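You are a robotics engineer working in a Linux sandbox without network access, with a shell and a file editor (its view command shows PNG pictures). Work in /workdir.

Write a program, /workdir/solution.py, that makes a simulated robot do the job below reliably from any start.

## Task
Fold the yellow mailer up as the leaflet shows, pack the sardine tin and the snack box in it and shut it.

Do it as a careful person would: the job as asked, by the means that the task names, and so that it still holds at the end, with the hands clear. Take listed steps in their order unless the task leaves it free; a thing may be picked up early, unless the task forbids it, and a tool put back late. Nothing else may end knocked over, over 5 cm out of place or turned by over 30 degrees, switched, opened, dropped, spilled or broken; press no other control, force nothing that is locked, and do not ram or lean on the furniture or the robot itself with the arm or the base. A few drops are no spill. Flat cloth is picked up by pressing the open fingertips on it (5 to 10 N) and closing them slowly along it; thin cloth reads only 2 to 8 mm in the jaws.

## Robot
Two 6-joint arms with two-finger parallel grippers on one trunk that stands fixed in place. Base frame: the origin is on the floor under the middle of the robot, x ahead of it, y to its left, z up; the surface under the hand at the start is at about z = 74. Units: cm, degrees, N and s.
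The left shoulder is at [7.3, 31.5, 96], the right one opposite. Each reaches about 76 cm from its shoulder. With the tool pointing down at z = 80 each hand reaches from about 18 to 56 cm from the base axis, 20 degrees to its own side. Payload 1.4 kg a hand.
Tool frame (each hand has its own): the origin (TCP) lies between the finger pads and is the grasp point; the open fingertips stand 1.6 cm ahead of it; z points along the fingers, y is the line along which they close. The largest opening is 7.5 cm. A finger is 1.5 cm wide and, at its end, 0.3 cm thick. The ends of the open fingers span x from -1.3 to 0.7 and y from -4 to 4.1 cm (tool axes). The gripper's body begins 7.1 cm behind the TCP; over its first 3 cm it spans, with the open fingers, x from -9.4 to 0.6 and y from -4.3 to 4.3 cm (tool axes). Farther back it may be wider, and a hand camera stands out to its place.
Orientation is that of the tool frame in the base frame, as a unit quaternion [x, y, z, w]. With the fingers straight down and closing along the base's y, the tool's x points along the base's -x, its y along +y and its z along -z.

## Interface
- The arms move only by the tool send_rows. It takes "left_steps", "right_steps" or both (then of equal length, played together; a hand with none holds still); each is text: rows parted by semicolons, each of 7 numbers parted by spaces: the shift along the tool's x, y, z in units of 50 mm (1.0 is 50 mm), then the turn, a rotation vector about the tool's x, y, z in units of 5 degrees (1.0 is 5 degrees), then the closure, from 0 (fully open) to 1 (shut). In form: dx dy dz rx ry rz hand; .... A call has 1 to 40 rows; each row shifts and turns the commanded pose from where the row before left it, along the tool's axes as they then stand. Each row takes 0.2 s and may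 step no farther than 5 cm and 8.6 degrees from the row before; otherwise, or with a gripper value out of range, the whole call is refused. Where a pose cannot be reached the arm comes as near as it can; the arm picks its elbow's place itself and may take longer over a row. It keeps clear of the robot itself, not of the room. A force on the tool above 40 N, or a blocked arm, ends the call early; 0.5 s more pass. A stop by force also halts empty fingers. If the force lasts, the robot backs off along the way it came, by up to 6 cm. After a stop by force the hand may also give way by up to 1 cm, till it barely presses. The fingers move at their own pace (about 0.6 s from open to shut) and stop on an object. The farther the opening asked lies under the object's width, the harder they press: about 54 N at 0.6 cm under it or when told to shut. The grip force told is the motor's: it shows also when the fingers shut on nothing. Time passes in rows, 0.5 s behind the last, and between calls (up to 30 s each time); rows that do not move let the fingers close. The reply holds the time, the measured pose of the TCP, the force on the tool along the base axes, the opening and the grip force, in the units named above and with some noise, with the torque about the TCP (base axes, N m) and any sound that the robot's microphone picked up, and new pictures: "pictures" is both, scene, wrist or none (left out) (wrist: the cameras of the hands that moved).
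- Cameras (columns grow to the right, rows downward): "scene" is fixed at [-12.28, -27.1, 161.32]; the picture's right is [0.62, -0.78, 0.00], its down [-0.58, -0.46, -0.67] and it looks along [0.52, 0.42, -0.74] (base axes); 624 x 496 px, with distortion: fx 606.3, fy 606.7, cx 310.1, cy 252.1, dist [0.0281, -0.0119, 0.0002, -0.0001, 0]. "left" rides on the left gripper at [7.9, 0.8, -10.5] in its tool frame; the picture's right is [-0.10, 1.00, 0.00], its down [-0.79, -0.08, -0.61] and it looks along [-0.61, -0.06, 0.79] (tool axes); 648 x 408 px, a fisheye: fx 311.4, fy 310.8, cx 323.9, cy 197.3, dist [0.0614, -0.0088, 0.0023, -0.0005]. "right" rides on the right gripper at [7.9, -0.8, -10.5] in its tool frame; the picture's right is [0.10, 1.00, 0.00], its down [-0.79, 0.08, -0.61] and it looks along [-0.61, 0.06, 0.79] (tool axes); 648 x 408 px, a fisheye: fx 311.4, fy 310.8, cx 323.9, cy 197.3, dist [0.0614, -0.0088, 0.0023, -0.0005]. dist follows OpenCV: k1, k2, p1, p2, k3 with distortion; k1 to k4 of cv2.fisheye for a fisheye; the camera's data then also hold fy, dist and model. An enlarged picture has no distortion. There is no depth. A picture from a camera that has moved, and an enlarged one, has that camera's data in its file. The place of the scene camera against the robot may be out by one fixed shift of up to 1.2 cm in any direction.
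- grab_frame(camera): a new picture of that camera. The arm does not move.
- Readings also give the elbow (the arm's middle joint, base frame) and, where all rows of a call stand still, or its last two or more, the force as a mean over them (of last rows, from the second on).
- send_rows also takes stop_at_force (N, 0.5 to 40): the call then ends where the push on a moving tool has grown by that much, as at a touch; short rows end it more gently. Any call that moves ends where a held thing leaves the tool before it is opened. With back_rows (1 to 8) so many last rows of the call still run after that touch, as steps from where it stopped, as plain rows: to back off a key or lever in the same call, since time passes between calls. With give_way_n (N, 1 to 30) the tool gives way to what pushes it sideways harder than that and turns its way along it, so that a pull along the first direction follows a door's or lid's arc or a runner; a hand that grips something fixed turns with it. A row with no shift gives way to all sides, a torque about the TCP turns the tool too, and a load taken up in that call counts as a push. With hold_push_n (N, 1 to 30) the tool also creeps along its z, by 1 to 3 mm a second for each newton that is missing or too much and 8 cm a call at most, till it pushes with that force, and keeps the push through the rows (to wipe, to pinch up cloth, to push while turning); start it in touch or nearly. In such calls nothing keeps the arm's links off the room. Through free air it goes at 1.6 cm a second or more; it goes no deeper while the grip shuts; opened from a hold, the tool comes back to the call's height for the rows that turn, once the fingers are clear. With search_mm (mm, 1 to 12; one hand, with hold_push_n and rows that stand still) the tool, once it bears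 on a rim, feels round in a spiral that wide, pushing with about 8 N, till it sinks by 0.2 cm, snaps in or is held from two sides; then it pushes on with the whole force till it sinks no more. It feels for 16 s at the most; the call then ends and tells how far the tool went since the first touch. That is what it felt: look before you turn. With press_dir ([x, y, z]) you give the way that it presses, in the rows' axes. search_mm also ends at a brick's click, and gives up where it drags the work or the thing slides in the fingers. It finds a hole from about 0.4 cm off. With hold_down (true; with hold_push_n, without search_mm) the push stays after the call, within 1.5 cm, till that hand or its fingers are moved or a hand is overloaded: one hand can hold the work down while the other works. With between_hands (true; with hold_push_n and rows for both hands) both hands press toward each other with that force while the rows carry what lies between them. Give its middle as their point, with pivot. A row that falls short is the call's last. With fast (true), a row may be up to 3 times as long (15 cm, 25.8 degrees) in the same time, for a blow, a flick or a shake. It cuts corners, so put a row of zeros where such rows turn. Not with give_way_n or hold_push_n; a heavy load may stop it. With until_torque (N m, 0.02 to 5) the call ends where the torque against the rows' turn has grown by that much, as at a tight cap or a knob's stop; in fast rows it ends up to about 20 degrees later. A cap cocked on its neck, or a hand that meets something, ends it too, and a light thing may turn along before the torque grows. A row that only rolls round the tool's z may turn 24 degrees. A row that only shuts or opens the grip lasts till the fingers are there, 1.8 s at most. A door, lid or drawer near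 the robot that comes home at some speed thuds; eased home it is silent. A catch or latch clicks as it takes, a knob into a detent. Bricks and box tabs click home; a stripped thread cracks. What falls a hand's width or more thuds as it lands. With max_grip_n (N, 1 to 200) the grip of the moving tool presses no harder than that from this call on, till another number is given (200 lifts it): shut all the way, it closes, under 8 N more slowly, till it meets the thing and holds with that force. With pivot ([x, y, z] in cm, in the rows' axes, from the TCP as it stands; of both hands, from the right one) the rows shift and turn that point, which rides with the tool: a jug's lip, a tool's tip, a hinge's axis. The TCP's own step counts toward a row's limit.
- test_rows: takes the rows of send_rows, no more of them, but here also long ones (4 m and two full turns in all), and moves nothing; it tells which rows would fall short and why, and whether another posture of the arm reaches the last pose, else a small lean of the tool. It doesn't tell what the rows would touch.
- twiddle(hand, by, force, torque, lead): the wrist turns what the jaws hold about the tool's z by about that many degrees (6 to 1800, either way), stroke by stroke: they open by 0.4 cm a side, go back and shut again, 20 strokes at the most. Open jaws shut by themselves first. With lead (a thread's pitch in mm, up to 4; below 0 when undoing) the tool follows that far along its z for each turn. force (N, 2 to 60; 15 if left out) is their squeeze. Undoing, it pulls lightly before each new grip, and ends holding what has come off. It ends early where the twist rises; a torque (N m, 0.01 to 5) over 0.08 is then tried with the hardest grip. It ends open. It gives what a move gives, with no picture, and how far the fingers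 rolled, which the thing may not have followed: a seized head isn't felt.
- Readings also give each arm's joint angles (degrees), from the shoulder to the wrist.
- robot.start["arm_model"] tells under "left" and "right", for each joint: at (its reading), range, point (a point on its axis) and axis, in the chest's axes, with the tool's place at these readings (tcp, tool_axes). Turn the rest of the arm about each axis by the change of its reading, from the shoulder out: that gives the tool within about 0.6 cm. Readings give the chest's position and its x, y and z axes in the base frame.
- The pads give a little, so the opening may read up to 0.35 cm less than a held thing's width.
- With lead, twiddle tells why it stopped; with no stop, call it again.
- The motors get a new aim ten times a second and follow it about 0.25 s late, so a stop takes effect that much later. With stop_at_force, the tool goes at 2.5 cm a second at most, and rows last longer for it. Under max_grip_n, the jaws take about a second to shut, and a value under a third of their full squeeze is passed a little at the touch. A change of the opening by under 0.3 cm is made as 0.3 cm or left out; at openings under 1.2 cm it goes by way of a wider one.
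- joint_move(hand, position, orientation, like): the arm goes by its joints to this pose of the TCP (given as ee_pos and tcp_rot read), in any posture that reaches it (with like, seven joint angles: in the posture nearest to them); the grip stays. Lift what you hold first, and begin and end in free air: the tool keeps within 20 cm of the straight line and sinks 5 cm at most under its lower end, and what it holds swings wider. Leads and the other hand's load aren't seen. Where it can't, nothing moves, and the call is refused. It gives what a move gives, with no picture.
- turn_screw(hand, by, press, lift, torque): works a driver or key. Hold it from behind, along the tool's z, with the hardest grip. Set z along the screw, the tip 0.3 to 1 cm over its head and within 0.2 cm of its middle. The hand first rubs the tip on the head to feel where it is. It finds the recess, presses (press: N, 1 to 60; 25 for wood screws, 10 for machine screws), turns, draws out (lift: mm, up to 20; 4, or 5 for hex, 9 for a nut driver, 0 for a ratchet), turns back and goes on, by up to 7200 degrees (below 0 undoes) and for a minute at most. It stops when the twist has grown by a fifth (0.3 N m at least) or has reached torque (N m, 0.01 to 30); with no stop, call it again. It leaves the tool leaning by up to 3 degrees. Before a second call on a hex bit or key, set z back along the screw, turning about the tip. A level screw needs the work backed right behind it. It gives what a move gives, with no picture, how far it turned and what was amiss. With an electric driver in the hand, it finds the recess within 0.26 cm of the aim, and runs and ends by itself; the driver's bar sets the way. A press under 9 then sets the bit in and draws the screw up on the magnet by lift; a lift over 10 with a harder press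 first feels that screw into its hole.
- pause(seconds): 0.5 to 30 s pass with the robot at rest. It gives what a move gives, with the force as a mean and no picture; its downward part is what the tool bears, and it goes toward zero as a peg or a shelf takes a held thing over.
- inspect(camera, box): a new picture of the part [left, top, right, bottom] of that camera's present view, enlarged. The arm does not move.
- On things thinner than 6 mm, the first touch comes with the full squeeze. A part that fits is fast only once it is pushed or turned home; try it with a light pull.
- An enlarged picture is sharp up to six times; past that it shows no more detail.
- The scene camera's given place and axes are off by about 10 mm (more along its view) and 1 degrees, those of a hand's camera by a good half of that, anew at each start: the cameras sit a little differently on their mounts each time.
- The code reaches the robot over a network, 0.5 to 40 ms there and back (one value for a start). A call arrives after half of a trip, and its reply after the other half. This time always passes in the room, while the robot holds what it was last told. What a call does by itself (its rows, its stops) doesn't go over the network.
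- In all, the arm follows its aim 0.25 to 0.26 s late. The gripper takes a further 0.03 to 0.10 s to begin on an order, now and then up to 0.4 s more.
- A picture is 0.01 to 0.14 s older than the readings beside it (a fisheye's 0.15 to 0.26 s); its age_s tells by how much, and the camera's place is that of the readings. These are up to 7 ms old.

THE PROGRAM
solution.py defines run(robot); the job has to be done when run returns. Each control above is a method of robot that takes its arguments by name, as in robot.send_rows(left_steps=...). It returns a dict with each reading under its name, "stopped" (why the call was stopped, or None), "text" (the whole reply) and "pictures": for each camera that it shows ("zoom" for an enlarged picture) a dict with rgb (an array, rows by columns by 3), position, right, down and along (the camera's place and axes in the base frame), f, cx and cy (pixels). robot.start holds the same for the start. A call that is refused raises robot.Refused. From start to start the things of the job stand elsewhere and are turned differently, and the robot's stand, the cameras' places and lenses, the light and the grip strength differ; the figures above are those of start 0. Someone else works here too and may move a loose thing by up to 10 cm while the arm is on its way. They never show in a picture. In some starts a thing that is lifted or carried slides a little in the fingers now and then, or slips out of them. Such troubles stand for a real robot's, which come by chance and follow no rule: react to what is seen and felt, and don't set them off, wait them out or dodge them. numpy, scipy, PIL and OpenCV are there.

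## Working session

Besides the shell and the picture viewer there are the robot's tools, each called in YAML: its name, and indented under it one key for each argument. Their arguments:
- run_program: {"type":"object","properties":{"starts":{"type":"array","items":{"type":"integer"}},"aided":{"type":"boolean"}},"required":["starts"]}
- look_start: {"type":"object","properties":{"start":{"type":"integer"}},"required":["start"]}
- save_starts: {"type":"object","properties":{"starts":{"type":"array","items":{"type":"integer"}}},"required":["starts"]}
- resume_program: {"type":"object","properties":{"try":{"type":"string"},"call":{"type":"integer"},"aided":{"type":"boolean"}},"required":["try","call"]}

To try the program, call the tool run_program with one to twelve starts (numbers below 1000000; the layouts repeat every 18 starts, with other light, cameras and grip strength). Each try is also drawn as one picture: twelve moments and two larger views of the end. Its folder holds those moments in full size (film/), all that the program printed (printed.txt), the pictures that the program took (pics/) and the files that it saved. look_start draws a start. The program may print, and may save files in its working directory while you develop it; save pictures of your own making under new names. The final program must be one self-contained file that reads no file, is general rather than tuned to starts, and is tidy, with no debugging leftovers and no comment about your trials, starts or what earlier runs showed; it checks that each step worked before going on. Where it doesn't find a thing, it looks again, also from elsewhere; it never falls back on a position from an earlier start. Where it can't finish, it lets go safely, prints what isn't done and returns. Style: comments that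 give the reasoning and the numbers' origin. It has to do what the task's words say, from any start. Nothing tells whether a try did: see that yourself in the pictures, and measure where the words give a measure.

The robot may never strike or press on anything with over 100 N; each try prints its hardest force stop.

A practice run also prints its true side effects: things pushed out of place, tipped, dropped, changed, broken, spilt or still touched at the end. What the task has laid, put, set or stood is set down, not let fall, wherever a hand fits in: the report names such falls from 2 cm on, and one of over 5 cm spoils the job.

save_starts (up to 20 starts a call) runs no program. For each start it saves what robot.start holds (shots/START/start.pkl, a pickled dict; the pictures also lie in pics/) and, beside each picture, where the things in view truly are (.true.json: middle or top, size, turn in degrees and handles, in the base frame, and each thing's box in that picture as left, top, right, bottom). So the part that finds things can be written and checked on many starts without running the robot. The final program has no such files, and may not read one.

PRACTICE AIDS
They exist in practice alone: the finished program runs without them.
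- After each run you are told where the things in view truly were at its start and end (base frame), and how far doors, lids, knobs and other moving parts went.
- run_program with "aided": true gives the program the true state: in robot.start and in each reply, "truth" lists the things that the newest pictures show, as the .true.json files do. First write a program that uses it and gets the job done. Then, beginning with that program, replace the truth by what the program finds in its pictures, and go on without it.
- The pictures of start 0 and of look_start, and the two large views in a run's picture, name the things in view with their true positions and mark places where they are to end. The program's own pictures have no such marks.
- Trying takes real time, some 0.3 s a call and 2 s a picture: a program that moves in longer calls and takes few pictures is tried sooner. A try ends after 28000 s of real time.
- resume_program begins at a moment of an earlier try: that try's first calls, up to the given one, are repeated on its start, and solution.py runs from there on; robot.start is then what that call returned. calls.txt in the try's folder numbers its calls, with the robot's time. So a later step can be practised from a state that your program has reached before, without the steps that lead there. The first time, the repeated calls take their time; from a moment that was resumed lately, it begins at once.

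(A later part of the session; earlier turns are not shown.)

run_program:
  starts: [192,193,194,195,196,197,198,199,200]

```text
start 192: the program ran to its end; ended at 971 s after 672 calls; force stops 1, the hardest at 40 N; side effects: none; picture: runs/123_start192/film.png
truly, at the start (base frame, cm): yellow mailer middle [33.7, -1.3, 74.1], turned -67.0 degrees; sardine tin middle [43.9, 23.3, 75.2], turned 142.0 degrees; yellow mailer inside top [34.1, -1.2, 74.3], turned -67.0 degrees; snack box middle [55.3, -25.0, 75.0], turned 114.0 degrees; yellow mailer left back ear middle [37.1, 14.0, 74.1], turned to 0.0 degrees (shut 90.0, open 0.0); yellow mailer left wall top middle [27.0, 14.3, 74.1], turned to -0.0 degrees (shut 90.0, open 0.0); yellow mailer left inner wall middle [25.6, 17.4, 74.1], turned to -0.0 degrees (shut 90.0, open 0.0); yellow mailer left outer wall middle [28.4, 11.1, 74.1], turned to -0.0 degrees (shut 90.0, open 0.0); yellow mailer left lid wing middle [46.2, 16.6, 74.1], turned to -0.0 degrees (shut 90.0, open 0.0); yellow mailer back wall middle [42.3, 2.4, 74.1], turned to -0.0 degrees (shut 90.0, open 0.0); yellow mailer left front ear middle [20.2, 6.7, 74.1], turned to -0.0 degrees (shut 90.0, open 0.0); yellow mailer lid middle [50.7, 6.0, 74.1], turned to -0.0 degrees (shut 90.0, open 0.0); saltine stack middle [45.2, 43.2, 78.3], turned -83.0 degrees; yellow mailer tuck flap middle [58.7, 9.5, 74.1], turned to -0.0 degrees (shut 90.0, open 0.0); yellow mailer front wall middle [25.2, -5.0, 74.1], turned to 0.0 degrees (shut 90.0, open 0.0); salsa jar middle [54.0, 43.2, 78.0], turned -97.0 degrees
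truly, at the end (base frame, cm): saltine stack middle [45.2, 43.2, 78.3], turned -83.0 degrees; tomato paste can middle [45.2, 52.0, 78.3], turned -83.0 degrees; salsa jar middle [54.0, 43.2, 78.0], turned -97.0 degrees; saltine stack middle [54.0, 52.0, 78.3], turned -97.0 degrees; drying sachet pack middle [49.2, -56.0, 79.2], turned -83.0 degrees; yellow mailer right wall top middle [39.6, -13.9, 80.5], turned to 89.2 degrees (shut 90.0, open 0.0); yellow mailer right outer wall middle [39.6, -14.2, 77.3], turned to 89.6 degrees (shut 90.0, open 0.0); yellow mailer right inner wall middle [39.7, -13.5, 77.4], turned to 90.2 degrees (shut 90.0, open 0.0); tomato paste can middle [62.8, 43.2, 78.3], turned -97.0 degrees; bag clip pack middle [57.2, -53.5, 79.2], turned -86.0 degrees; yellow mailer left wall top middle [42.5, 5.9, 80.5], turned to 89.9 degrees (shut 90.0, open 0.0); yellow mailer left outer wall middle [42.6, 6.2, 77.3], turned to 89.6 degrees (shut 90.0, open 0.0); yellow mailer left inner wall middle [42.5, 5.5, 77.4], turned to 89.4 degrees (shut 90.0, open 0.0); yellow mailer left lid wing middle [42.5, 5.0, 77.9], turned to 93.1 degrees (shut 90.0, open 0.0); salsa jar middle [62.8, 52.0, 78.0], turned -83.0 degrees; yellow mailer lid middle [41.1, -4.0, 80.2], turned to 91.2 degrees (shut 90.0, open 0.0)
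truly, parts that move: yellow mailer left back ear turns from 90 (shut) to 0 (open) degrees: 0 at the start, -1.4 to 157.5 on the way, 89.6 at the end; yellow mailer left wall top turns from 90 (shut) to 0 (open) degrees: -0 at the start, -0 to 99.6 on the way, 89.9 at the end; yellow mailer left inner wall turns from 90 (shut) to 0 (open) degrees: -0 at the start, -0 to 108.9 on the way, 89.4 at the end; yellow mailer left outer wall turns from 90 (shut) to 0 (open) degrees: -0 at the start, -0 to 90.4 on the way, 89.6 at the end; yellow mailer left lid wing turns from 90 (shut) to 0 (open) degrees: -0 at the start, -0 to 159.4 on the way, 93.1 at the end; yellow mailer back wall turns from 90 (shut) to 0 (open) degrees: -0 at the start, -0 to 141.5 on the way, 91 at the end; yellow mailer left front ear turns from 90 (shut) to 0 (open) degrees: -0 at the start, -0 to 156.3 on the way, 89.5 at the end; yellow mailer lid turns from 90 (shut) to 0 (open) degrees: -0 at the start, -4.9 to 91.3 on the way, 91.2 at the end
Trying to raise the front wall: stopped in row 12 (left hand): the force on the tool passed its limit at 40 N (the readings are from after the stop); the commanded pose is now the measured one.
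The mailer is packed and shut.

start 193: the program ran to its end; ended at 947 s after 669 calls; force stops 0; side effects: none; picture: runs/123_start193/film.png
truly, at the start (base frame, cm): yellow mailer middle [43.0, 4.7, 74.1], turned -115.0 degrees; sardine tin middle [59.8, 37.2, 75.0], turned -148.0 degrees; yellow mailer inside top [43.4, 4.5, 74.3], turned -115.0 degrees; snack box middle [44.7, -26.7, 75.0], turned 133.0 degrees; yellow mailer right wall top middle [35.9, -10.8, 74.1], turned to 0.0 degrees (shut 90.0, open 0.0); yellow mailer right outer wall middle [37.4, -7.6, 74.1], turned to 0.0 degrees (shut 90.0, open 0.0); yellow mailer right inner wall middle [34.5, -13.9, 74.1], turned to 0.0 degrees (shut 90.0, open 0.0); yellow mailer right front ear middle [29.4, -3.1, 74.1], turned to -0.0 degrees (shut 90.0, open 0.0); yellow mailer right back ear middle [46.0, -10.7, 74.1], turned to 0.0 degrees (shut 90.0, open 0.0); yellow mailer front wall middle [34.6, 8.5, 74.1], turned to 0.0 degrees (shut 90.0, open 0.0); yellow mailer back wall middle [51.5, 0.8, 74.1], turned to -0.0 degrees (shut 90.0, open 0.0); yellow mailer right lid wing middle [55.1, -13.6, 74.1], turned to 0.0 degrees (shut 90.0, open 0.0); yellow mailer lid middle [59.8, -3.0, 74.1], turned to -0.0 degrees (shut 90.0, open 0.0); yellow mailer left front ear middle [40.0, 20.1, 74.1], turned to -0.0 degrees (shut 90.0, open 0.0); yellow mailer left outer wall middle [48.7, 16.9, 74.1], turned to 0.0 degrees (shut 90.0, open 0.0); yellow mailer left back ear middle [56.7, 12.4, 74.1], turned to 0.0 degrees (shut 90.0, open 0.0)
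truly, at the end (base frame, cm): yellow mailer right wall top middle [39.9, -10.5, 80.4], turned to 90.5 degrees (shut 90.0, open 0.0); yellow mailer right outer wall middle [39.9, -10.8, 77.3], turned to 89.6 degrees (shut 90.0, open 0.0); yellow mailer right inner wall middle [39.9, -10.1, 77.3], turned to 88.9 degrees (shut 90.0, open 0.0); yellow mailer right lid wing middle [40.0, -9.5, 77.9], turned to 93.6 degrees (shut 90.0, open 0.0); yellow mailer left wall top middle [41.1, 9.5, 80.5], turned to 89.4 degrees (shut 90.0, open 0.0); yellow mailer left outer wall middle [41.1, 9.9, 77.3], turned to 89.6 degrees (shut 90.0, open 0.0); saltine stack middle [60.2, 48.2, 78.3], turned -83.0 degrees; yellow mailer left inner wall middle [41.1, 9.2, 77.4], turned to 90.0 degrees (shut 90.0, open 0.0); yellow mailer left lid wing middle [41.1, 8.6, 77.9], turned to 92.7 degrees (shut 90.0, open 0.0); tomato paste can middle [60.2, 57.0, 78.3], turned -83.0 degrees; drying sachet pack middle [64.2, -51.0, 79.2], turned -83.0 degrees; yellow mailer lid middle [40.6, -0.5, 80.2], turned to 91.1 degrees (shut 90.0, open 0.0); yellow mailer front wall middle [34.3, -0.1, 77.3], turned to 89.3 degrees (shut 90.0, open 0.0); yellow mailer tuck flap middle [34.6, -0.1, 77.2], turned to 88.5 degrees (shut 90.0, open 0.0); yellow mailer back wall middle [46.6, -0.8, 77.3], turned to 91.1 degrees (shut 90.0, open 0.0); salsa jar middle [69.0, 48.2, 78.0], turned -97.0 degrees
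truly, parts that move: yellow mailer right wall top turns from 90 (shut) to 0 (open) degrees: 0 at the start, 0 to 91 on the way, 90.5 at the end; yellow mailer right outer wall turns from 90 (shut) to 0 (open) degrees: 0 at the start, 0 to 90.4 on the way, 89.6 at the end; yellow mailer right inner wall turns from 90 (shut) to 0 (open) degrees: 0 at the start, 0 to 111.3 on the way, 88.9 at the end; yellow mailer right front ear turns from 90 (shut) to 0 (open) degrees: -0 at the start, -0 to 160.2 on the way, 89.5 at the end; yellow mailer right back ear turns from 90 (shut) to 0 (open) degrees: 0 at the start, -11.4 to 155.5 on the way, 89.6 at the end; yellow mailer front wall turns from 90 (shut) to 0 (open) degrees: 0 at the start, 0 to 114.9 on the way, 89.3 at the end; yellow mailer back wall turns from 90 (shut) to 0 (open) degrees: -0 at the start, -0 to 141.4 on the way, 91.1 at the end; yellow mailer right lid wing turns from 90 (shut) to 0 (open) degrees: 0 at the start, 0 to 160.2 on the way, 93.6 at the end
The mailer is packed and shut.

start 194: the program ran to its end; ended at 948 s after 640 calls; force stops 0; side effects: none; picture: runs/123_start194/film.png
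truly, at the start (base frame, cm): yellow mailer middle [42.3, -24.5, 74.1], turned -81.0 degrees; sardine tin middle [32.7, 20.1, 75.0], turned -96.0 degrees; yellow mailer inside top [42.7, -24.5, 74.3], turned -81.0 degrees; snack box middle [64.4, -41.6, 75.0], turned -166.0 degrees; yellow mailer left inner wall middle [39.1, -4.4, 74.1], turned to 0.0 degrees (shut 90.0, open 0.0); yellow mailer left front ear middle [31.3, -13.4, 74.1], turned to -0.0 degrees (shut 90.0, open 0.0); yellow mailer left wall top middle [39.7, -7.7, 74.1], turned to 0.0 degrees (shut 90.0, open 0.0); yellow mailer left outer wall middle [40.2, -11.2, 74.1], turned to 0.0 degrees (shut 90.0, open 0.0); yellow mailer right front ear middle [35.2, -38.5, 74.1], turned to -0.0 degrees (shut 90.0, open 0.0); yellow mailer front wall middle [33.2, -26.0, 74.1], turned to 0.0 degrees (shut 90.0, open 0.0); yellow mailer right outer wall middle [44.4, -37.9, 74.1], turned to 0.0 degrees (shut 90.0, open 0.0); yellow mailer right wall top middle [44.9, -41.3, 74.1], turned to 0.0 degrees (shut 90.0, open 0.0); yellow mailer right inner wall middle [45.5, -44.7, 74.1], turned to 0.0 degrees (shut 90.0, open 0.0); yellow mailer left back ear middle [49.4, -10.5, 74.1], turned to 0.0 degrees (shut 90.0, open 0.0); yellow mailer right back ear middle [53.3, -35.7, 74.1], turned to 0.0 degrees (shut 90.0, open 0.0); yellow mailer back wall middle [51.5, -23.1, 74.1], turned to -0.0 degrees (shut 90.0, open 0.0)
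truly, at the end (base frame, cm): tomato paste can middle [50.2, 42.0, 78.3], turned -83.0 degrees; saltine stack middle [50.2, 33.2, 78.3], turned -83.0 degrees; yellow mailer right wall top middle [40.1, -11.2, 80.4], turned to 90.8 degrees (shut 90.0, open 0.0); yellow mailer right outer wall middle [40.1, -11.5, 77.3], turned to 89.6 degrees (shut 90.0, open 0.0); saltine stack middle [59.0, 42.0, 78.3], turned -97.0 degrees; yellow mailer right inner wall middle [40.2, -10.8, 77.3], turned to 88.6 degrees (shut 90.0, open 0.0); salsa jar middle [59.0, 33.2, 78.0], turned -97.0 degrees; yellow mailer left wall top middle [42.0, 8.8, 80.5], turned to 90.1 degrees (shut 90.0, open 0.0); yellow mailer left outer wall middle [42.0, 9.1, 77.3], turned to 89.6 degrees (shut 90.0, open 0.0); yellow mailer left inner wall middle [41.9, 8.4, 77.3], turned to 89.2 degrees (shut 90.0, open 0.0); yellow mailer left lid wing middle [41.9, 7.9, 77.9], turned to 92.0 degrees (shut 90.0, open 0.0); storage caddy middle [56.2, 59.5, 77.0], turned -90.0 degrees; drying sachet pack middle [54.2, -66.0, 79.2], turned -83.0 degrees; yellow mailer lid middle [41.1, -1.2, 80.2], turned to 91.2 degrees (shut 90.0, open 0.0); tomato paste can middle [67.8, 33.2, 78.3], turned -97.0 degrees; salsa jar middle [67.8, 42.0, 78.0], turned -83.0 degrees
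truly, parts that move: yellow mailer left inner wall turns from 90 (shut) to 0 (open) degrees: 0 at the start, 0 to 105.9 on the way, 89.2 at the end; yellow mailer left front ear turns from 90 (shut) to 0 (open) degrees: -0 at the start, -0 to 159.1 on the way, 89.5 at the end; yellow mailer left wall top turns from 90 (shut) to 0 (open) degrees: 0 at the start, 0 to 98.7 on the way, 90.1 at the end; yellow mailer left outer wall turns from 90 (shut) to 0 (open) degrees: 0 at the start, 0 to 90.4 on the way, 89.6 at the end; yellow mailer right front ear turns from 90 (shut) to 0 (open) degrees: -0 at the start, -0 to 155 on the way, 89.5 at the end; yellow mailer front wall turns from 90 (shut) to 0 (open) degrees: 0 at the start, 0 to 115.3 on the way, 89.3 at the end; yellow mailer right outer wall turns from 90 (shut) to 0 (open) degrees: 0 at the start, 0 to 90.4 on the way, 89.6 at the end; yellow mailer right wall top turns from 90 (shut) to 0 (open) degrees: 0 at the start, 0 to 91.1 on the way, 90.8 at the end
The mailer is packed and shut.

start 195: the program ran to its end; ended at 947 s after 652 calls; force stops 0; side effects: none; picture: runs/123_start195/film.png
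truly, at the start (base frame, cm): yellow mailer middle [41.2, 0.2, 74.1], turned -81.0 degrees; sardine tin middle [54.1, 31.4, 75.0], turned -29.0 degrees; yellow mailer inside top [41.6, 0.2, 74.3], turned -81.0 degrees; snack box middle [59.5, -28.4, 75.0], turned 142.0 degrees; saltine stack middle [50.2, 48.2, 78.3], turned -83.0 degrees; tomato paste can middle [50.2, 57.0, 78.3], turned -83.0 degrees; saltine stack middle [59.0, 57.0, 78.3], turned -97.0 degrees; salsa jar middle [59.0, 48.2, 78.0], turned -97.0 degrees; drying sachet pack middle [54.2, -51.0, 79.2], turned -83.0 degrees; storage caddy middle [56.2, 74.5, 77.0], turned -90.0 degrees; yellow mailer left inner wall middle [38.1, 20.3, 74.1], turned to 0.0 degrees (shut 90.0, open 0.0); tomato paste can middle [67.8, 48.2, 78.3], turned -97.0 degrees; salsa jar middle [67.8, 57.0, 78.0], turned -83.0 degrees; yellow mailer right inner wall middle [44.4, -20.0, 74.1], turned to 0.0 degrees (shut 90.0, open 0.0); yellow mailer left wall top middle [38.6, 17.0, 74.1], turned to 0.0 degrees (shut 90.0, open 0.0); yellow mailer right front ear middle [34.1, -13.8, 74.1], turned to -0.0 degrees (shut 90.0, open 0.0)
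truly, at the end (base frame, cm): saltine stack middle [50.2, 48.2, 78.3], turned -83.0 degrees; yellow mailer right wall top middle [40.4, -11.8, 80.5], turned to 89.9 degrees (shut 90.0, open 0.0); tomato paste can middle [50.2, 57.0, 78.3], turned -83.0 degrees; drying sachet pack middle [54.2, -51.0, 79.2], turned -83.0 degrees; yellow mailer right outer wall middle [40.3, -12.2, 77.3], turned to 89.6 degrees (shut 90.0, open 0.0); yellow mailer right inner wall middle [40.4, -11.4, 77.4], turned to 89.5 degrees (shut 90.0, open 0.0); salsa jar middle [59.0, 48.2, 78.0], turned -97.0 degrees; yellow mailer left wall top middle [42.0, 8.1, 80.5], turned to 90.4 degrees (shut 90.0, open 0.0); yellow mailer left outer wall middle [42.1, 8.5, 77.3], turned to 89.6 degrees (shut 90.0, open 0.0); yellow mailer left inner wall middle [42.0, 7.8, 77.3], turned to 88.9 degrees (shut 90.0, open 0.0); bag clip pack middle [62.2, -48.5, 79.2], turned -86.0 degrees; yellow mailer left lid wing middle [42.0, 7.1, 77.9], turned to 94.9 degrees (shut 90.0, open 0.0); saltine stack middle [59.0, 57.0, 78.3], turned -97.0 degrees; yellow mailer lid middle [41.3, -1.8, 80.2], turned to 91.3 degrees (shut 90.0, open 0.0); yellow mailer front wall middle [35.0, -1.3, 77.3], turned to 89.4 degrees (shut 90.0, open 0.0); yellow mailer tuck flap middle [35.3, -1.3, 77.2], turned to 88.3 degrees (shut 90.0, open 0.0)
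truly, parts that move: yellow mailer left inner wall turns from 90 (shut) to 0 (open) degrees: 0 at the start, 0 to 107.8 on the way, 88.9 at the end; yellow mailer right inner wall turns from 90 (shut) to 0 (open) degrees: 0 at the start, 0 to 111.7 on the way, 89.5 at the end; yellow mailer left wall top turns from 90 (shut) to 0 (open) degrees: 0 at the start, 0 to 99.1 on the way, 90.4 at the end; yellow mailer right front ear turns from 90 (shut) to 0 (open) degrees: -0 at the start, -0 to 155.7 on the way, 89.5 at the end; yellow mailer right wall top turns from 90 (shut) to 0 (open) degrees: 0 at the start, 0 to 90.2 on the way, 89.9 at the end; yellow mailer right outer wall turns from 90 (shut) to 0 (open) degrees: 0 at the start, 0 to 90.4 on the way, 89.6 at the end; yellow mailer left outer wall turns from 90 (shut) to 0 (open) degrees: 0 at the start, 0 to 90.4 on the way, 89.6 at the end; yellow mailer left front ear turns from 90 (shut) to 0 (open) degrees: -0 at the start, -0 to 155.5 on the way, 89.5 at the end
The mailer is packed and shut.

start 196: the program ran to its end; ended at 957 s after 655 calls; force stops 0; side effects: none; picture: runs/123_start196/film.png
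truly, at the start (base frame, cm): yellow mailer middle [31.9, 8.3, 74.1], turned -116.0 degrees; sardine tin middle [52.9, 29.9, 75.0], turned -66.0 degrees; yellow mailer inside top [32.3, 8.1, 74.3], turned -116.0 degrees; snack box middle [56.2, -22.5, 75.0], turned 56.0 degrees; drying sachet pack middle [49.2, -51.0, 79.2], turned -83.0 degrees; saltine stack middle [45.2, 48.2, 78.3], turned -83.0 degrees; tomato paste can middle [45.2, 57.0, 78.3], turned -83.0 degrees; bag clip pack middle [57.2, -48.5, 79.2], turned -86.0 degrees; crossbar middle [45.2, -70.0, 75.2], turned -90.0 degrees; yellow mailer left front ear middle [29.2, 23.7, 74.1], turned to -0.0 degrees (shut 90.0, open 0.0); salsa jar middle [54.0, 48.2, 78.0], turned -97.0 degrees; saltine stack middle [54.0, 57.0, 78.3], turned -97.0 degrees; yellow mailer right inner wall middle [23.0, -10.1, 74.1], turned to 0.0 degrees (shut 90.0, open 0.0); yellow mailer left inner wall middle [40.8, 26.6, 74.1], turned to 0.0 degrees (shut 90.0, open 0.0); yellow mailer left wall top middle [39.3, 23.5, 74.1], turned to 0.0 degrees (shut 90.0, open 0.0); jar label pack middle [65.2, -51.0, 79.2], turned -96.0 degrees
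truly, at the end (base frame, cm): saltine stack middle [45.2, 48.2, 78.3], turned -83.0 degrees; drying sachet pack middle [49.2, -51.0, 79.2], turned -83.0 degrees; tomato paste can middle [45.2, 57.0, 78.3], turned -83.0 degrees; salsa jar middle [54.0, 48.2, 78.0], turned -97.0 degrees; yellow mailer right wall top middle [39.6, -11.4, 80.5], turned to 89.9 degrees (shut 90.0, open 0.0); yellow mailer right outer wall middle [39.6, -11.7, 77.3], turned to 89.6 degrees (shut 90.0, open 0.0); yellow mailer right inner wall middle [39.7, -11.0, 77.4], turned to 89.5 degrees (shut 90.0, open 0.0); bag clip pack middle [57.2, -48.5, 79.2], turned -86.0 degrees; saltine stack middle [54.0, 57.0, 78.3], turned -97.0 degrees; yellow mailer left wall top middle [41.5, 8.5, 80.5], turned to 90.1 degrees (shut 90.0, open 0.0); yellow mailer left outer wall middle [41.6, 8.9, 77.3], turned to 89.6 degrees (shut 90.0, open 0.0); yellow mailer left inner wall middle [41.5, 8.2, 77.3], turned to 89.3 degrees (shut 90.0, open 0.0); yellow mailer left lid wing middle [41.5, 7.5, 77.9], turned to 95.5 degrees (shut 90.0, open 0.0); tomato paste can middle [62.8, 48.2, 78.3], turned -97.0 degrees; yellow mailer lid middle [40.6, -1.4, 80.2], turned to 91.2 degrees (shut 90.0, open 0.0); crossbar middle [45.2, -70.0, 75.2], turned -90.0 degrees
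truly, parts that move: yellow mailer left front ear turns from 90 (shut) to 0 (open) degrees: -0 at the start, -0 to 159.1 on the way, 89.5 at the end; yellow mailer right inner wall turns from 90 (shut) to 0 (open) degrees: 0 at the start, 0 to 111.8 on the way, 89.5 at the end; yellow mailer left inner wall turns from 90 (shut) to 0 (open) degrees: 0 at the start, 0 to 106.2 on the way, 89.3 at the end; yellow mailer left wall top turns from 90 (shut) to 0 (open) degrees: 0 at the start, 0 to 98.3 on the way, 90.1 at the end; yellow mailer right lid wing turns from 90 (shut) to 0 (open) degrees: 0 at the start, 0 to 162.4 on the way, 95.1 at the end; yellow mailer right back ear turns from 90 (shut) to 0 (open) degrees: 0 at the start, -12.3 to 155.6 on the way, 89.5 at the end; yellow mailer right wall top turns from 90 (shut) to 0 (open) degrees: 0 at the start, 0 to 90.3 on the way, 89.9 at the end; yellow mailer left outer wall turns from 90 (shut) to 0 (open) degrees: 0 at the start, 0 to 90.4 on the way, 89.6 at the end
The mailer is packed and shut.

start 197: the program ran to its end; ended at 990 s after 682 calls; force stops 0; side effects: none; picture: runs/123_start197/film.png
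truly, at the start (base frame, cm): yellow mailer middle [42.3, -5.6, 74.1], turned -123.0 degrees; sardine tin middle [36.0, 34.5, 75.0], turned 97.0 degrees; yellow mailer inside top [42.6, -5.8, 74.3], turned -123.0 degrees; snack box middle [49.1, -30.4, 75.2], turned -89.0 degrees; yellow mailer left front ear middle [41.4, 10.1, 74.1], turned to -0.0 degrees (shut 90.0, open 0.0); yellow mailer front wall middle [34.5, -0.6, 74.1], turned to 0.0 degrees (shut 90.0, open 0.0); yellow mailer left outer wall middle [49.6, 5.8, 74.1], turned to 0.0 degrees (shut 90.0, open 0.0); yellow mailer left wall top middle [51.4, 8.7, 74.1], turned to 0.0 degrees (shut 90.0, open 0.0); yellow mailer left inner wall middle [53.3, 11.6, 74.1], turned to 0.0 degrees (shut 90.0, open 0.0); yellow mailer right front ear middle [27.7, -11.4, 74.1], turned to -0.0 degrees (shut 90.0, open 0.0); yellow mailer right inner wall middle [31.3, -22.8, 74.1], turned to 0.0 degrees (shut 90.0, open 0.0); drying sachet pack middle [54.2, -51.0, 79.2], turned -83.0 degrees; yellow mailer left back ear middle [56.9, 0.2, 74.1], turned to 0.0 degrees (shut 90.0, open 0.0); yellow mailer right outer wall middle [35.0, -17.0, 74.1], turned to -0.0 degrees (shut 90.0, open 0.0); yellow mailer back wall middle [50.1, -10.6, 74.1], turned to 0.0 degrees (shut 90.0, open 0.0); yellow mailer right wall top middle [33.1, -19.9, 74.1], turned to 0.0 degrees (shut 90.0, open 0.0)
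truly, at the end (base frame, cm): saltine stack middle [50.2, 48.2, 78.3], turned -83.0 degrees; yellow mailer right wall top middle [38.4, -12.5, 80.5], turned to 89.3 degrees (shut 90.0, open 0.0); yellow mailer right outer wall middle [38.3, -12.8, 77.3], turned to 89.6 degrees (shut 90.0, open 0.0); tomato paste can middle [50.2, 57.0, 78.3], turned -83.0 degrees; yellow mailer right inner wall middle [38.4, -12.1, 77.4], turned to 90.0 degrees (shut 90.0, open 0.0); drying sachet pack middle [54.2, -51.0, 79.2], turned -83.0 degrees; salsa jar middle [59.0, 48.2, 78.0], turned -97.0 degrees; yellow mailer left wall top middle [41.1, 7.4, 80.5], turned to 89.8 degrees (shut 90.0, open 0.0); yellow mailer left outer wall middle [41.2, 7.7, 77.3], turned to 89.6 degrees (shut 90.0, open 0.0); yellow mailer left lid wing middle [41.1, 6.4, 77.9], turned to 92.5 degrees (shut 90.0, open 0.0); saltine stack middle [59.0, 57.0, 78.3], turned -97.0 degrees; bag clip pack middle [62.2, -48.5, 79.2], turned -86.0 degrees; yellow mailer lid middle [39.8, -2.6, 80.2], turned to 91.2 degrees (shut 90.0, open 0.0); yellow mailer front wall middle [33.6, -1.7, 77.3], turned to 89.4 degrees (shut 90.0, open 0.0); yellow mailer tuck flap middle [33.9, -1.8, 77.2], turned to 88.4 degrees (shut 90.0, open 0.0); yellow mailer back wall middle [45.8, -3.4, 77.3], turned to 91.0 degrees (shut 90.0, open 0.0)
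truly, parts that move: yellow mailer left front ear turns from 90 (shut) to 0 (open) degrees: -0 at the start, -0 to 163.1 on the way, 89.5 at the end; yellow mailer front wall turns from 90 (shut) to 0 (open) degrees: 0 at the start, 0 to 115.2 on the way, 89.4 at the end; yellow mailer left outer wall turns from 90 (shut) to 0 (open) degrees: 0 at the start, 0 to 90.4 on the way, 89.6 at the end; yellow mailer left wall top turns from 90 (shut) to 0 (open) degrees: 0 at the start, 0 to 99.5 on the way, 89.8 at the end; yellow mailer left inner wall turns from 90 (shut) to 0 (open) degrees: 0 at the start, 0 to 110.5 on the way, 89.5 at the end; yellow mailer right front ear turns from 90 (shut) to 0 (open) degrees: -0 at the start, -0 to 156.3 on the way, 89.5 at the end; yellow mailer right inner wall turns from 90 (shut) to 0 (open) degrees: 0 at the start, 0 to 111.2 on the way, 90 at the end; yellow mailer left back ear turns from 90 (shut) to 0 (open) degrees: 0 at the start, -1.2 to 154.1 on the way, 89.5 at the end
The mailer is packed and shut.

start 198: the program ran to its end; ended at 1018 s after 691 calls; force stops 1, the hardest at 40 N; side effects: none; picture: runs/123_start198/film.png
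truly, at the start (base frame, cm): yellow mailer middle [29.2, 12.8, 74.2], turned -117.0 degrees; sardine tin middle [46.6, 32.8, 75.2], turned -108.0 degrees; yellow mailer inside top [29.6, 12.6, 74.3], turned -117.0 degrees; snack box middle [46.0, -20.1, 75.0], turned -10.0 degrees; yellow mailer right back ear middle [31.7, -2.7, 74.1], turned to 0.0 degrees (shut 90.0, open 0.0); yellow mailer right wall top middle [21.6, -2.4, 74.2], turned to -0.0 degrees (shut 90.0, open 0.0); yellow mailer right outer wall middle [23.2, 0.7, 74.2], turned to -0.0 degrees (shut 90.0, open 0.0); yellow mailer right inner wall middle [20.1, -5.5, 74.2], turned to -0.0 degrees (shut 90.0, open 0.0); yellow mailer right lid wing middle [40.6, -5.9, 74.1], turned to 0.0 degrees (shut 90.0, open 0.0); yellow mailer right front ear middle [15.3, 5.5, 74.2], turned to -0.0 degrees (shut 90.0, open 0.0); yellow mailer back wall middle [37.5, 8.6, 74.1], turned to 0.0 degrees (shut 90.0, open 0.0); yellow mailer lid middle [45.7, 4.5, 74.1], turned to -0.0 degrees (shut 90.0, open 0.0); yellow mailer front wall middle [20.9, 16.9, 74.2], turned to -0.0 degrees (shut 90.0, open 0.0); yellow mailer tuck flap middle [53.5, 0.6, 74.1], turned to -0.0 degrees (shut 90.0, open 0.0); saltine stack middle [45.2, 53.2, 78.3], turned -83.0 degrees; yellow mailer left back ear middle [43.1, 20.0, 74.1], turned to 0.0 degrees (shut 90.0, open 0.0)
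truly, at the end (base frame, cm): drying sachet pack middle [49.2, -46.0, 79.2], turned -83.0 degrees; saltine stack middle [45.2, 53.2, 78.3], turned -83.0 degrees; yellow mailer right wall top middle [40.1, -11.8, 80.5], turned to 88.8 degrees (shut 90.0, open 0.0); bag clip pack middle [57.2, -43.5, 79.2], turned -86.0 degrees; yellow mailer right outer wall middle [40.0, -12.2, 77.3], turned to 89.6 degrees (shut 90.0, open 0.0); tomato paste can middle [45.2, 62.0, 78.3], turned -83.0 degrees; salsa jar middle [54.0, 53.2, 78.0], turned -97.0 degrees; yellow mailer right inner wall middle [40.1, -11.5, 77.4], turned to 90.5 degrees (shut 90.0, open 0.0); yellow mailer left wall top middle [42.0, 8.1, 80.5], turned to 89.8 degrees (shut 90.0, open 0.0); yellow mailer left outer wall middle [42.0, 8.5, 77.3], turned to 89.6 degrees (shut 90.0, open 0.0); crossbar middle [45.2, -65.0, 75.2], turned -90.0 degrees; yellow mailer left inner wall middle [41.9, 7.7, 77.4], turned to 89.6 degrees (shut 90.0, open 0.0); yellow mailer left lid wing middle [41.9, 7.2, 77.9], turned to 92.0 degrees (shut 90.0, open 0.0); saltine stack middle [54.0, 62.0, 78.3], turned -97.0 degrees; tomato paste can middle [62.8, 53.2, 78.3], turned -97.0 degrees; jar label pack middle [65.2, -46.0, 79.2], turned -96.0 degrees
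truly, parts that move: yellow mailer right back ear turns from 90 (shut) to 0 (open) degrees: 0 at the start, -10.9 to 156.2 on the way, 89.6 at the end; yellow mailer right wall top turns from 90 (shut) to 0 (open) degrees: -0 at the start, -0 to 89.6 on the way, 88.8 at the end; yellow mailer right outer wall turns from 90 (shut) to 0 (open) degrees: -0 at the start, -0 to 90.4 on the way, 89.6 at the end; yellow mailer right inner wall turns from 90 (shut) to 0 (open) degrees: -0 at the start, -0 to 112.3 on the way, 90.5 at the end; yellow mailer right lid wing turns from 90 (shut) to 0 (open) degrees: 0 at the start, 0 to 161.8 on the way, 94.8 at the end; yellow mailer right front ear turns from 90 (shut) to 0 (open) degrees: -0 at the start, -0 to 156.6 on the way, 89.5 at the end; yellow mailer back wall turns from 90 (shut) to 0 (open) degrees: 0 at the start, -0.1 to 141.2 on the way, 91.1 at the end; yellow mailer lid turns from 90 (shut) to 0 (open) degrees: -0 at the start, -5.4 to 91.2 on the way, 91.1 at the end
Trying to raise the front wall: stopped in row 13 (left hand): the force on the tool passed its limit at 40 N (the readings are from after the stop); the commanded pose is now the measured one.
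The mailer is packed and shut.

start 199: the program ran to its end; ended at 954 s after 649 calls; force stops 0; side effects: none; picture: runs/123_start199/film.png
truly, at the start (base frame, cm): yellow mailer middle [32.8, -5.6, 74.1], turned -96.0 degrees; sardine tin middle [54.8, 18.3, 75.0], turned -156.0 degrees; yellow mailer inside top [33.2, -5.7, 74.3], turned -96.0 degrees; snack box middle [62.7, -32.1, 75.0], turned -28.0 degrees; saltine stack middle [45.2, 43.2, 78.3], turned -83.0 degrees; drying sachet pack middle [49.2, -56.0, 79.2], turned -83.0 degrees; tomato paste can middle [45.2, 52.0, 78.3], turned -83.0 degrees; crossbar middle [45.2, -75.0, 75.2], turned -90.0 degrees; salsa jar middle [54.0, 43.2, 78.0], turned -97.0 degrees; bag clip pack middle [57.2, -53.5, 79.2], turned -86.0 degrees; saltine stack middle [54.0, 52.0, 78.3], turned -97.0 degrees; yellow mailer right inner wall middle [30.5, -25.9, 74.1], turned to 0.0 degrees (shut 90.0, open 0.0); yellow mailer left inner wall middle [35.1, 14.7, 74.1], turned to 0.0 degrees (shut 90.0, open 0.0); tomato paste can middle [62.8, 43.2, 78.3], turned -97.0 degrees; yellow mailer right wall top middle [30.9, -22.5, 74.1], turned to 0.0 degrees (shut 90.0, open 0.0); jar label pack middle [65.2, -56.0, 79.2], turned -96.0 degrees
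truly, at the end (base frame, cm): saltine stack middle [45.2, 43.2, 78.3], turned -83.0 degrees; tomato paste can middle [45.2, 52.0, 78.3], turned -83.0 degrees; salsa jar middle [54.0, 43.2, 78.0], turned -97.0 degrees; yellow mailer right wall top middle [39.4, -12.3, 80.5], turned to 90.4 degrees (shut 90.0, open 0.0); drying sachet pack middle [49.2, -56.0, 79.2], turned -83.0 degrees; yellow mailer right outer wall middle [39.4, -12.6, 77.3], turned to 89.6 degrees (shut 90.0, open 0.0); saltine stack middle [54.0, 52.0, 78.3], turned -97.0 degrees; yellow mailer right inner wall middle [39.4, -11.9, 77.3], turned to 89.0 degrees (shut 90.0, open 0.0); yellow mailer left wall top middle [41.4, 7.7, 80.5], turned to 89.9 degrees (shut 90.0, open 0.0); bag clip pack middle [57.2, -53.5, 79.2], turned -86.0 degrees; yellow mailer left outer wall middle [41.4, 8.0, 77.3], turned to 89.6 degrees (shut 90.0, open 0.0); tomato paste can middle [62.8, 43.2, 78.3], turned -97.0 degrees; yellow mailer left inner wall middle [41.4, 7.3, 77.4], turned to 89.4 degrees (shut 90.0, open 0.0); yellow mailer left lid wing middle [41.3, 6.7, 77.9], turned to 93.9 degrees (shut 90.0, open 0.0); salsa jar middle [62.8, 52.0, 78.0], turned -83.0 degrees; yellow mailer lid middle [40.4, -2.3, 80.2], turned to 91.1 degrees (shut 90.0, open 0.0)
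truly, parts that move: yellow mailer right inner wall turns from 90 (shut) to 0 (open) degrees: 0 at the start, 0 to 111.7 on the way, 89 at the end; yellow mailer left inner wall turns from 90 (shut) to 0 (open) degrees: 0 at the start, 0 to 106.4 on the way, 89.4 at the end; yellow mailer right wall top turns from 90 (shut) to 0 (open) degrees: 0 at the start, 0 to 90.7 on the way, 90.4 at the end; yellow mailer right outer wall turns from 90 (shut) to 0 (open) degrees: 0 at the start, 0 to 90.4 on the way, 89.6 at the end; yellow mailer right back ear turns from 90 (shut) to 0 (open) degrees: 0 at the start, -10.7 to 153.9 on the way, 89.6 at the end; yellow mailer right front ear turns from 90 (shut) to 0 (open) degrees: -0 at the start, -0 to 161.7 on the way, 89.5 at the end; yellow mailer right lid wing turns from 90 (shut) to 0 (open) degrees: 0 at the start, 0 to 162.6 on the way, 95.7 at the end; yellow mailer left wall top turns from 90 (shut) to 0 (open) degrees: 0 at the start, 0 to 98.6 on the way, 89.9 at the end
The mailer is packed and shut.

start 200: the program ran to its end; ended at 944 s after 669 calls; force stops 0; side effects: none; picture: runs/123_start200/film.png
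truly, at the start (base frame, cm): yellow mailer middle [28.4, -6.4, 74.1], turned -75.0 degrees; sardine tin middle [53.8, 22.5, 75.0], turned 56.0 degrees; yellow mailer inside top [28.8, -6.3, 74.3], turned -75.0 degrees; snack box middle [46.4, -26.1, 75.0], turned 81.0 degrees; yellow mailer left back ear middle [34.1, 8.2, 74.1], turned to 0.0 degrees (shut 90.0, open 0.0); yellow mailer right wall top middle [32.7, -22.9, 74.1], turned to 0.0 degrees (shut 90.0, open 0.0); yellow mailer right outer wall middle [31.8, -19.5, 74.1], turned to 0.0 degrees (shut 90.0, open 0.0); yellow mailer right inner wall middle [33.5, -26.2, 74.1], turned to 0.0 degrees (shut 90.0, open 0.0); yellow mailer left outer wall middle [25.0, 6.6, 74.1], turned to 0.0 degrees (shut 90.0, open 0.0); yellow mailer left wall top middle [24.1, 10.0, 74.1], turned to 0.0 degrees (shut 90.0, open 0.0); yellow mailer right back ear middle [40.5, -16.5, 74.1], turned to 0.0 degrees (shut 90.0, open 0.0); yellow mailer left inner wall middle [23.3, 13.3, 74.1], turned to 0.0 degrees (shut 90.0, open 0.0); yellow mailer right front ear middle [22.7, -21.1, 74.1], turned to -0.0 degrees (shut 90.0, open 0.0); yellow mailer left lid wing middle [43.4, 9.4, 74.1], turned to 0.0 degrees (shut 90.0, open 0.0); yellow mailer back wall middle [37.4, -4.1, 74.1], turned to -0.0 degrees (shut 90.0, open 0.0); yellow mailer left front ear middle [16.3, 3.6, 74.1], turned to -0.0 degrees (shut 90.0, open 0.0)
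truly, at the end (base frame, cm): saltine stack middle [45.2, 43.2, 78.3], turned -83.0 degrees; tomato paste can middle [45.2, 52.0, 78.3], turned -83.0 degrees; salsa jar middle [54.0, 43.2, 78.0], turned -97.0 degrees; yellow mailer right wall top middle [39.3, -11.7, 80.5], turned to 90.2 degrees (shut 90.0, open 0.0); drying sachet pack middle [49.2, -56.0, 79.2], turned -83.0 degrees; yellow mailer right outer wall middle [39.3, -12.0, 77.3], turned to 89.6 degrees (shut 90.0, open 0.0); saltine stack middle [54.0, 52.0, 78.3], turned -97.0 degrees; yellow mailer right inner wall middle [39.3, -11.3, 77.3], turned to 89.1 degrees (shut 90.0, open 0.0); yellow mailer left wall top middle [41.5, 8.2, 80.5], turned to 90.1 degrees (shut 90.0, open 0.0); bag clip pack middle [57.2, -53.5, 79.2], turned -86.0 degrees; yellow mailer left outer wall middle [41.5, 8.5, 77.3], turned to 89.6 degrees (shut 90.0, open 0.0); yellow mailer left inner wall middle [41.5, 7.8, 77.3], turned to 89.3 degrees (shut 90.0, open 0.0); yellow mailer left lid wing middle [41.4, 7.2, 77.9], turned to 95.0 degrees (shut 90.0, open 0.0); tomato paste can middle [62.8, 43.2, 78.3], turned -97.0 degrees; salsa jar middle [62.8, 52.0, 78.0], turned -83.0 degrees; yellow mailer lid middle [40.4, -1.7, 80.2], turned to 91.1 degrees (shut 90.0, open 0.0)
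truly, parts that move: yellow mailer left back ear turns from 90 (shut) to 0 (open) degrees: 0 at the start, -1.2 to 157.6 on the way, 89.6 at the end; yellow mailer right wall top turns from 90 (shut) to 0 (open) degrees: 0 at the start, 0 to 91 on the way, 90.2 at the end; yellow mailer right outer wall turns from 90 (shut) to 0 (open) degrees: 0 at the start, 0 to 90.4 on the way, 89.6 at the end; yellow mailer right inner wall turns from 90 (shut) to 0 (open) degrees: 0 at the start, 0 to 111.8 on the way, 89.1 at the end; yellow mailer left outer wall turns from 90 (shut) to 0 (open) degrees: 0 at the start, -0.7 to 90.4 on the way, 89.6 at the end; yellow mailer left wall top turns from 90 (shut) to 0 (open) degrees: 0 at the start, 0 to 99.6 on the way, 90.1 at the end; yellow mailer right back ear turns from 90 (shut) to 0 (open) degrees: 0 at the start, -13.1 to 158.2 on the way, 89.5 at the end; yellow mailer left inner wall turns from 90 (shut) to 0 (open) degrees: 0 at the start, 0 to 108.2 on the way, 89.3 at the end
The mailer is packed and shut.
```

```bash
cd /workdir && cmp solution.py bak/release122.py && echo same && python3 /tmp/chk.py 123 192 193 194 195 196 197 198 199 200
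```

```text
same
```

View /tmp/v.png

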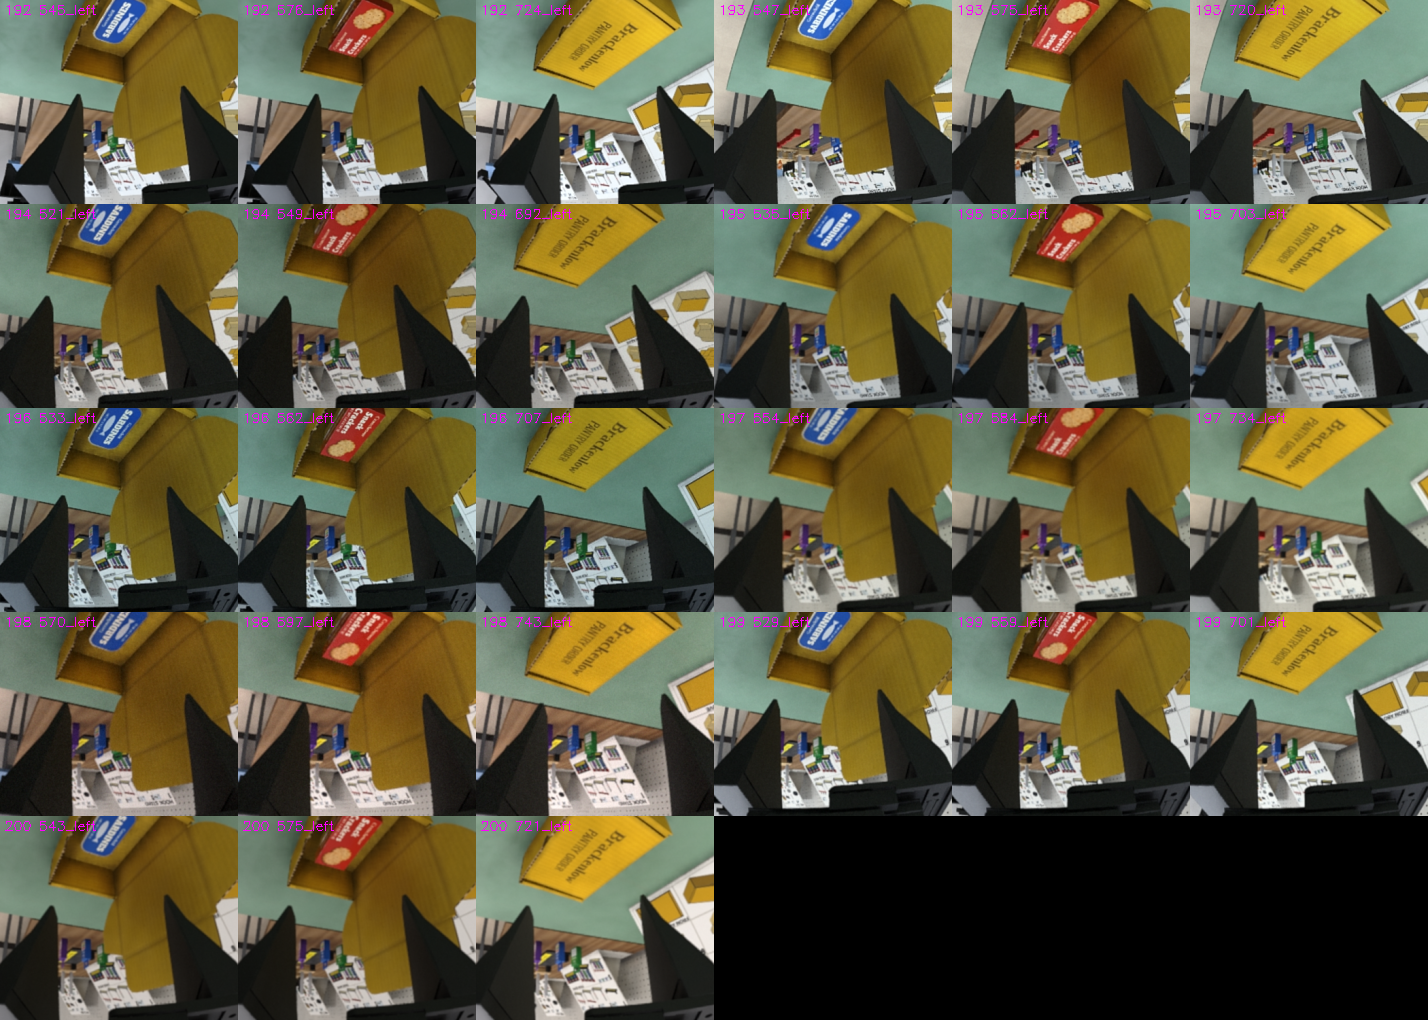

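View /workdir/runs/123_start198/film.png

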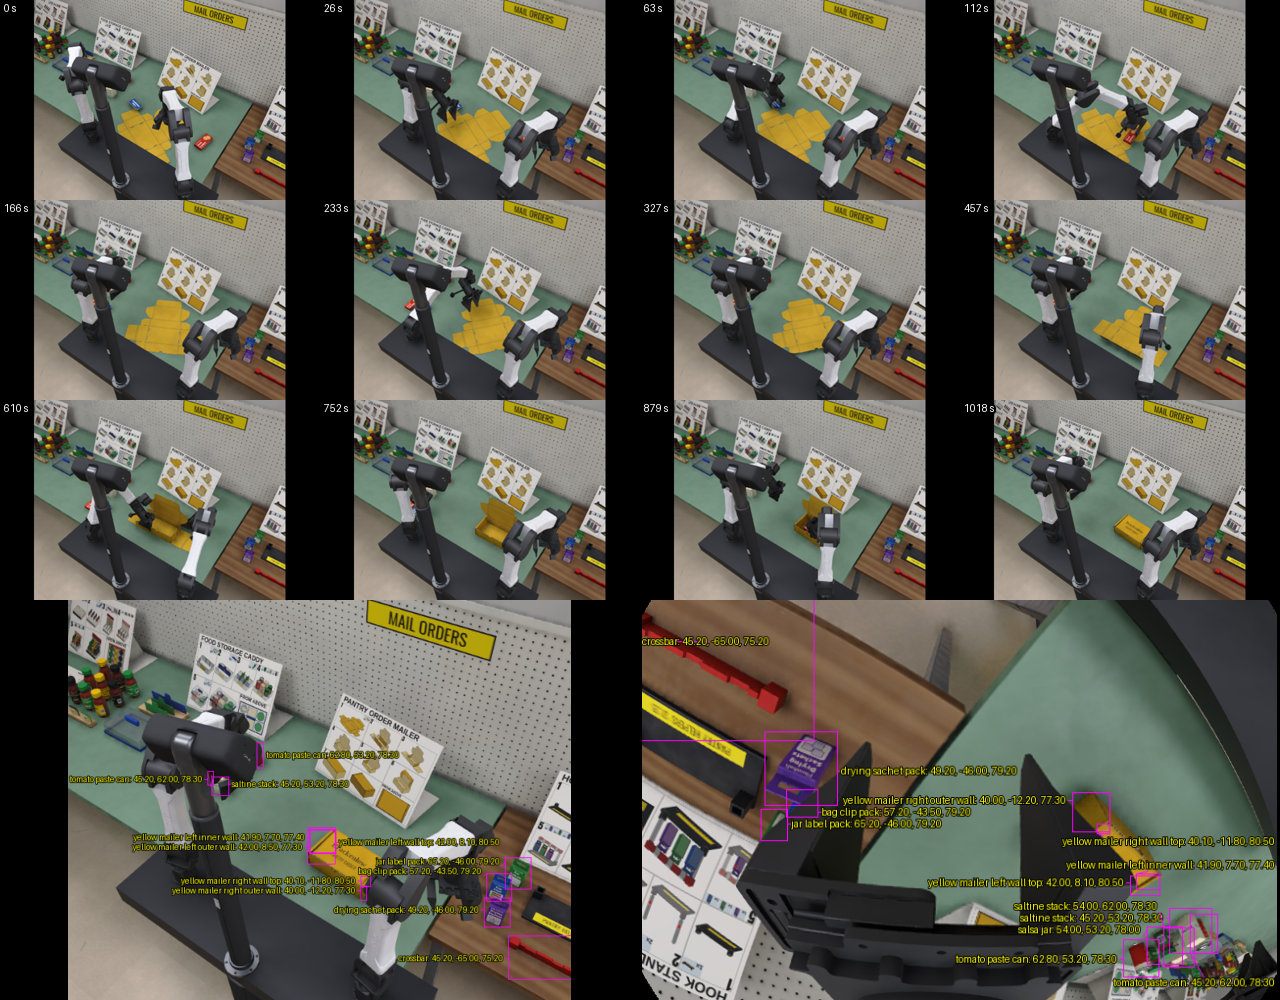

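```bash
cd /workdir && grep -nE "open\(|imwrite|imread|pickle|np\.load|np\.save|truth|DEV|debug|TODO|import " solution.py; echo ---; grep -niE "\btrials?\b|\bstart [0-9]|earlier run|practice|in tries|was seen|we saw|simulat" solution.py; echo ---; awk 'length>120' solution.py | wc -l; python3 -m py_compile solution.py && echo compiles; echo ---; for d in runs/122_start* runs/123_start*; do echo "$d: $(tr '\n' '|' < $d/printed.txt | cut -c1-330)"; done
```

```text
9:import re
10:from collections import namedtuple
11:from contextlib import suppress
12:from itertools import product
14:import cv2
15:import numpy as np
16:from scipy.ndimage import map_coordinates
17:from scipy.optimize import least_squares
18:from scipy.spatial.transform import Rotation
1505:            self.reopen(arm)
1536:    def reopen(self, arm):
---
---
0
compiles
---
runs/122_start183: The mailer is packed and shut.|
runs/122_start184: The mailer is packed and shut.|
runs/122_start185: The mailer is packed and shut.|
runs/122_start186: The mailer is packed and shut.|
runs/122_start187: Trying to lay the snack box aside: stopped in row 3 (left hand): the held thing left the tool; the commanded pose is now the measured one.|The mailer is packed and shut.|
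runs/122_start188: Trying to raise the front wall: stopped in row 13 (left hand): the force on the tool passed its limit at 40 N (the readings are from after the stop); the commanded pose is now the measured one.|The mailer is packed and shut.|
runs/122_start189: Trying to raise the front wall: stopped in row 11 (left hand): the force on the tool passed its limit at 40 N (the readings are from after the stop); the commanded pose is now the measured one.|The mailer is packed and shut.|
runs/122_start190: The mailer is packed and shut.|
runs/122_start191: The mailer is packed and shut.|
runs/123_start192: Trying to raise the front wall: stopped in row 12 (left hand): the force on the tool passed its limit at 40 N (the readings are from after the stop); the commanded pose is now the measured one.|The mailer is packed and shut.|
runs/123_start193: The mailer is packed and shut.|
runs/123_start194: The mailer is packed and shut.|
runs/123_start195: The mailer is packed and shut.|
runs/123_start196: The mailer is packed and shut.|
runs/123_start197: The mailer is packed and shut.|
runs/123_start198: Trying to raise the front wall: stopped in row 13 (left hand): the force on the tool passed its limit at 40 N (the readings are from after the stop); the commanded pose is now the measured one.|The mailer is packed and shut.|
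runs/123_start199: The mailer is packed and shut.|
runs/123_start200: The mailer is packed and shut.|
```

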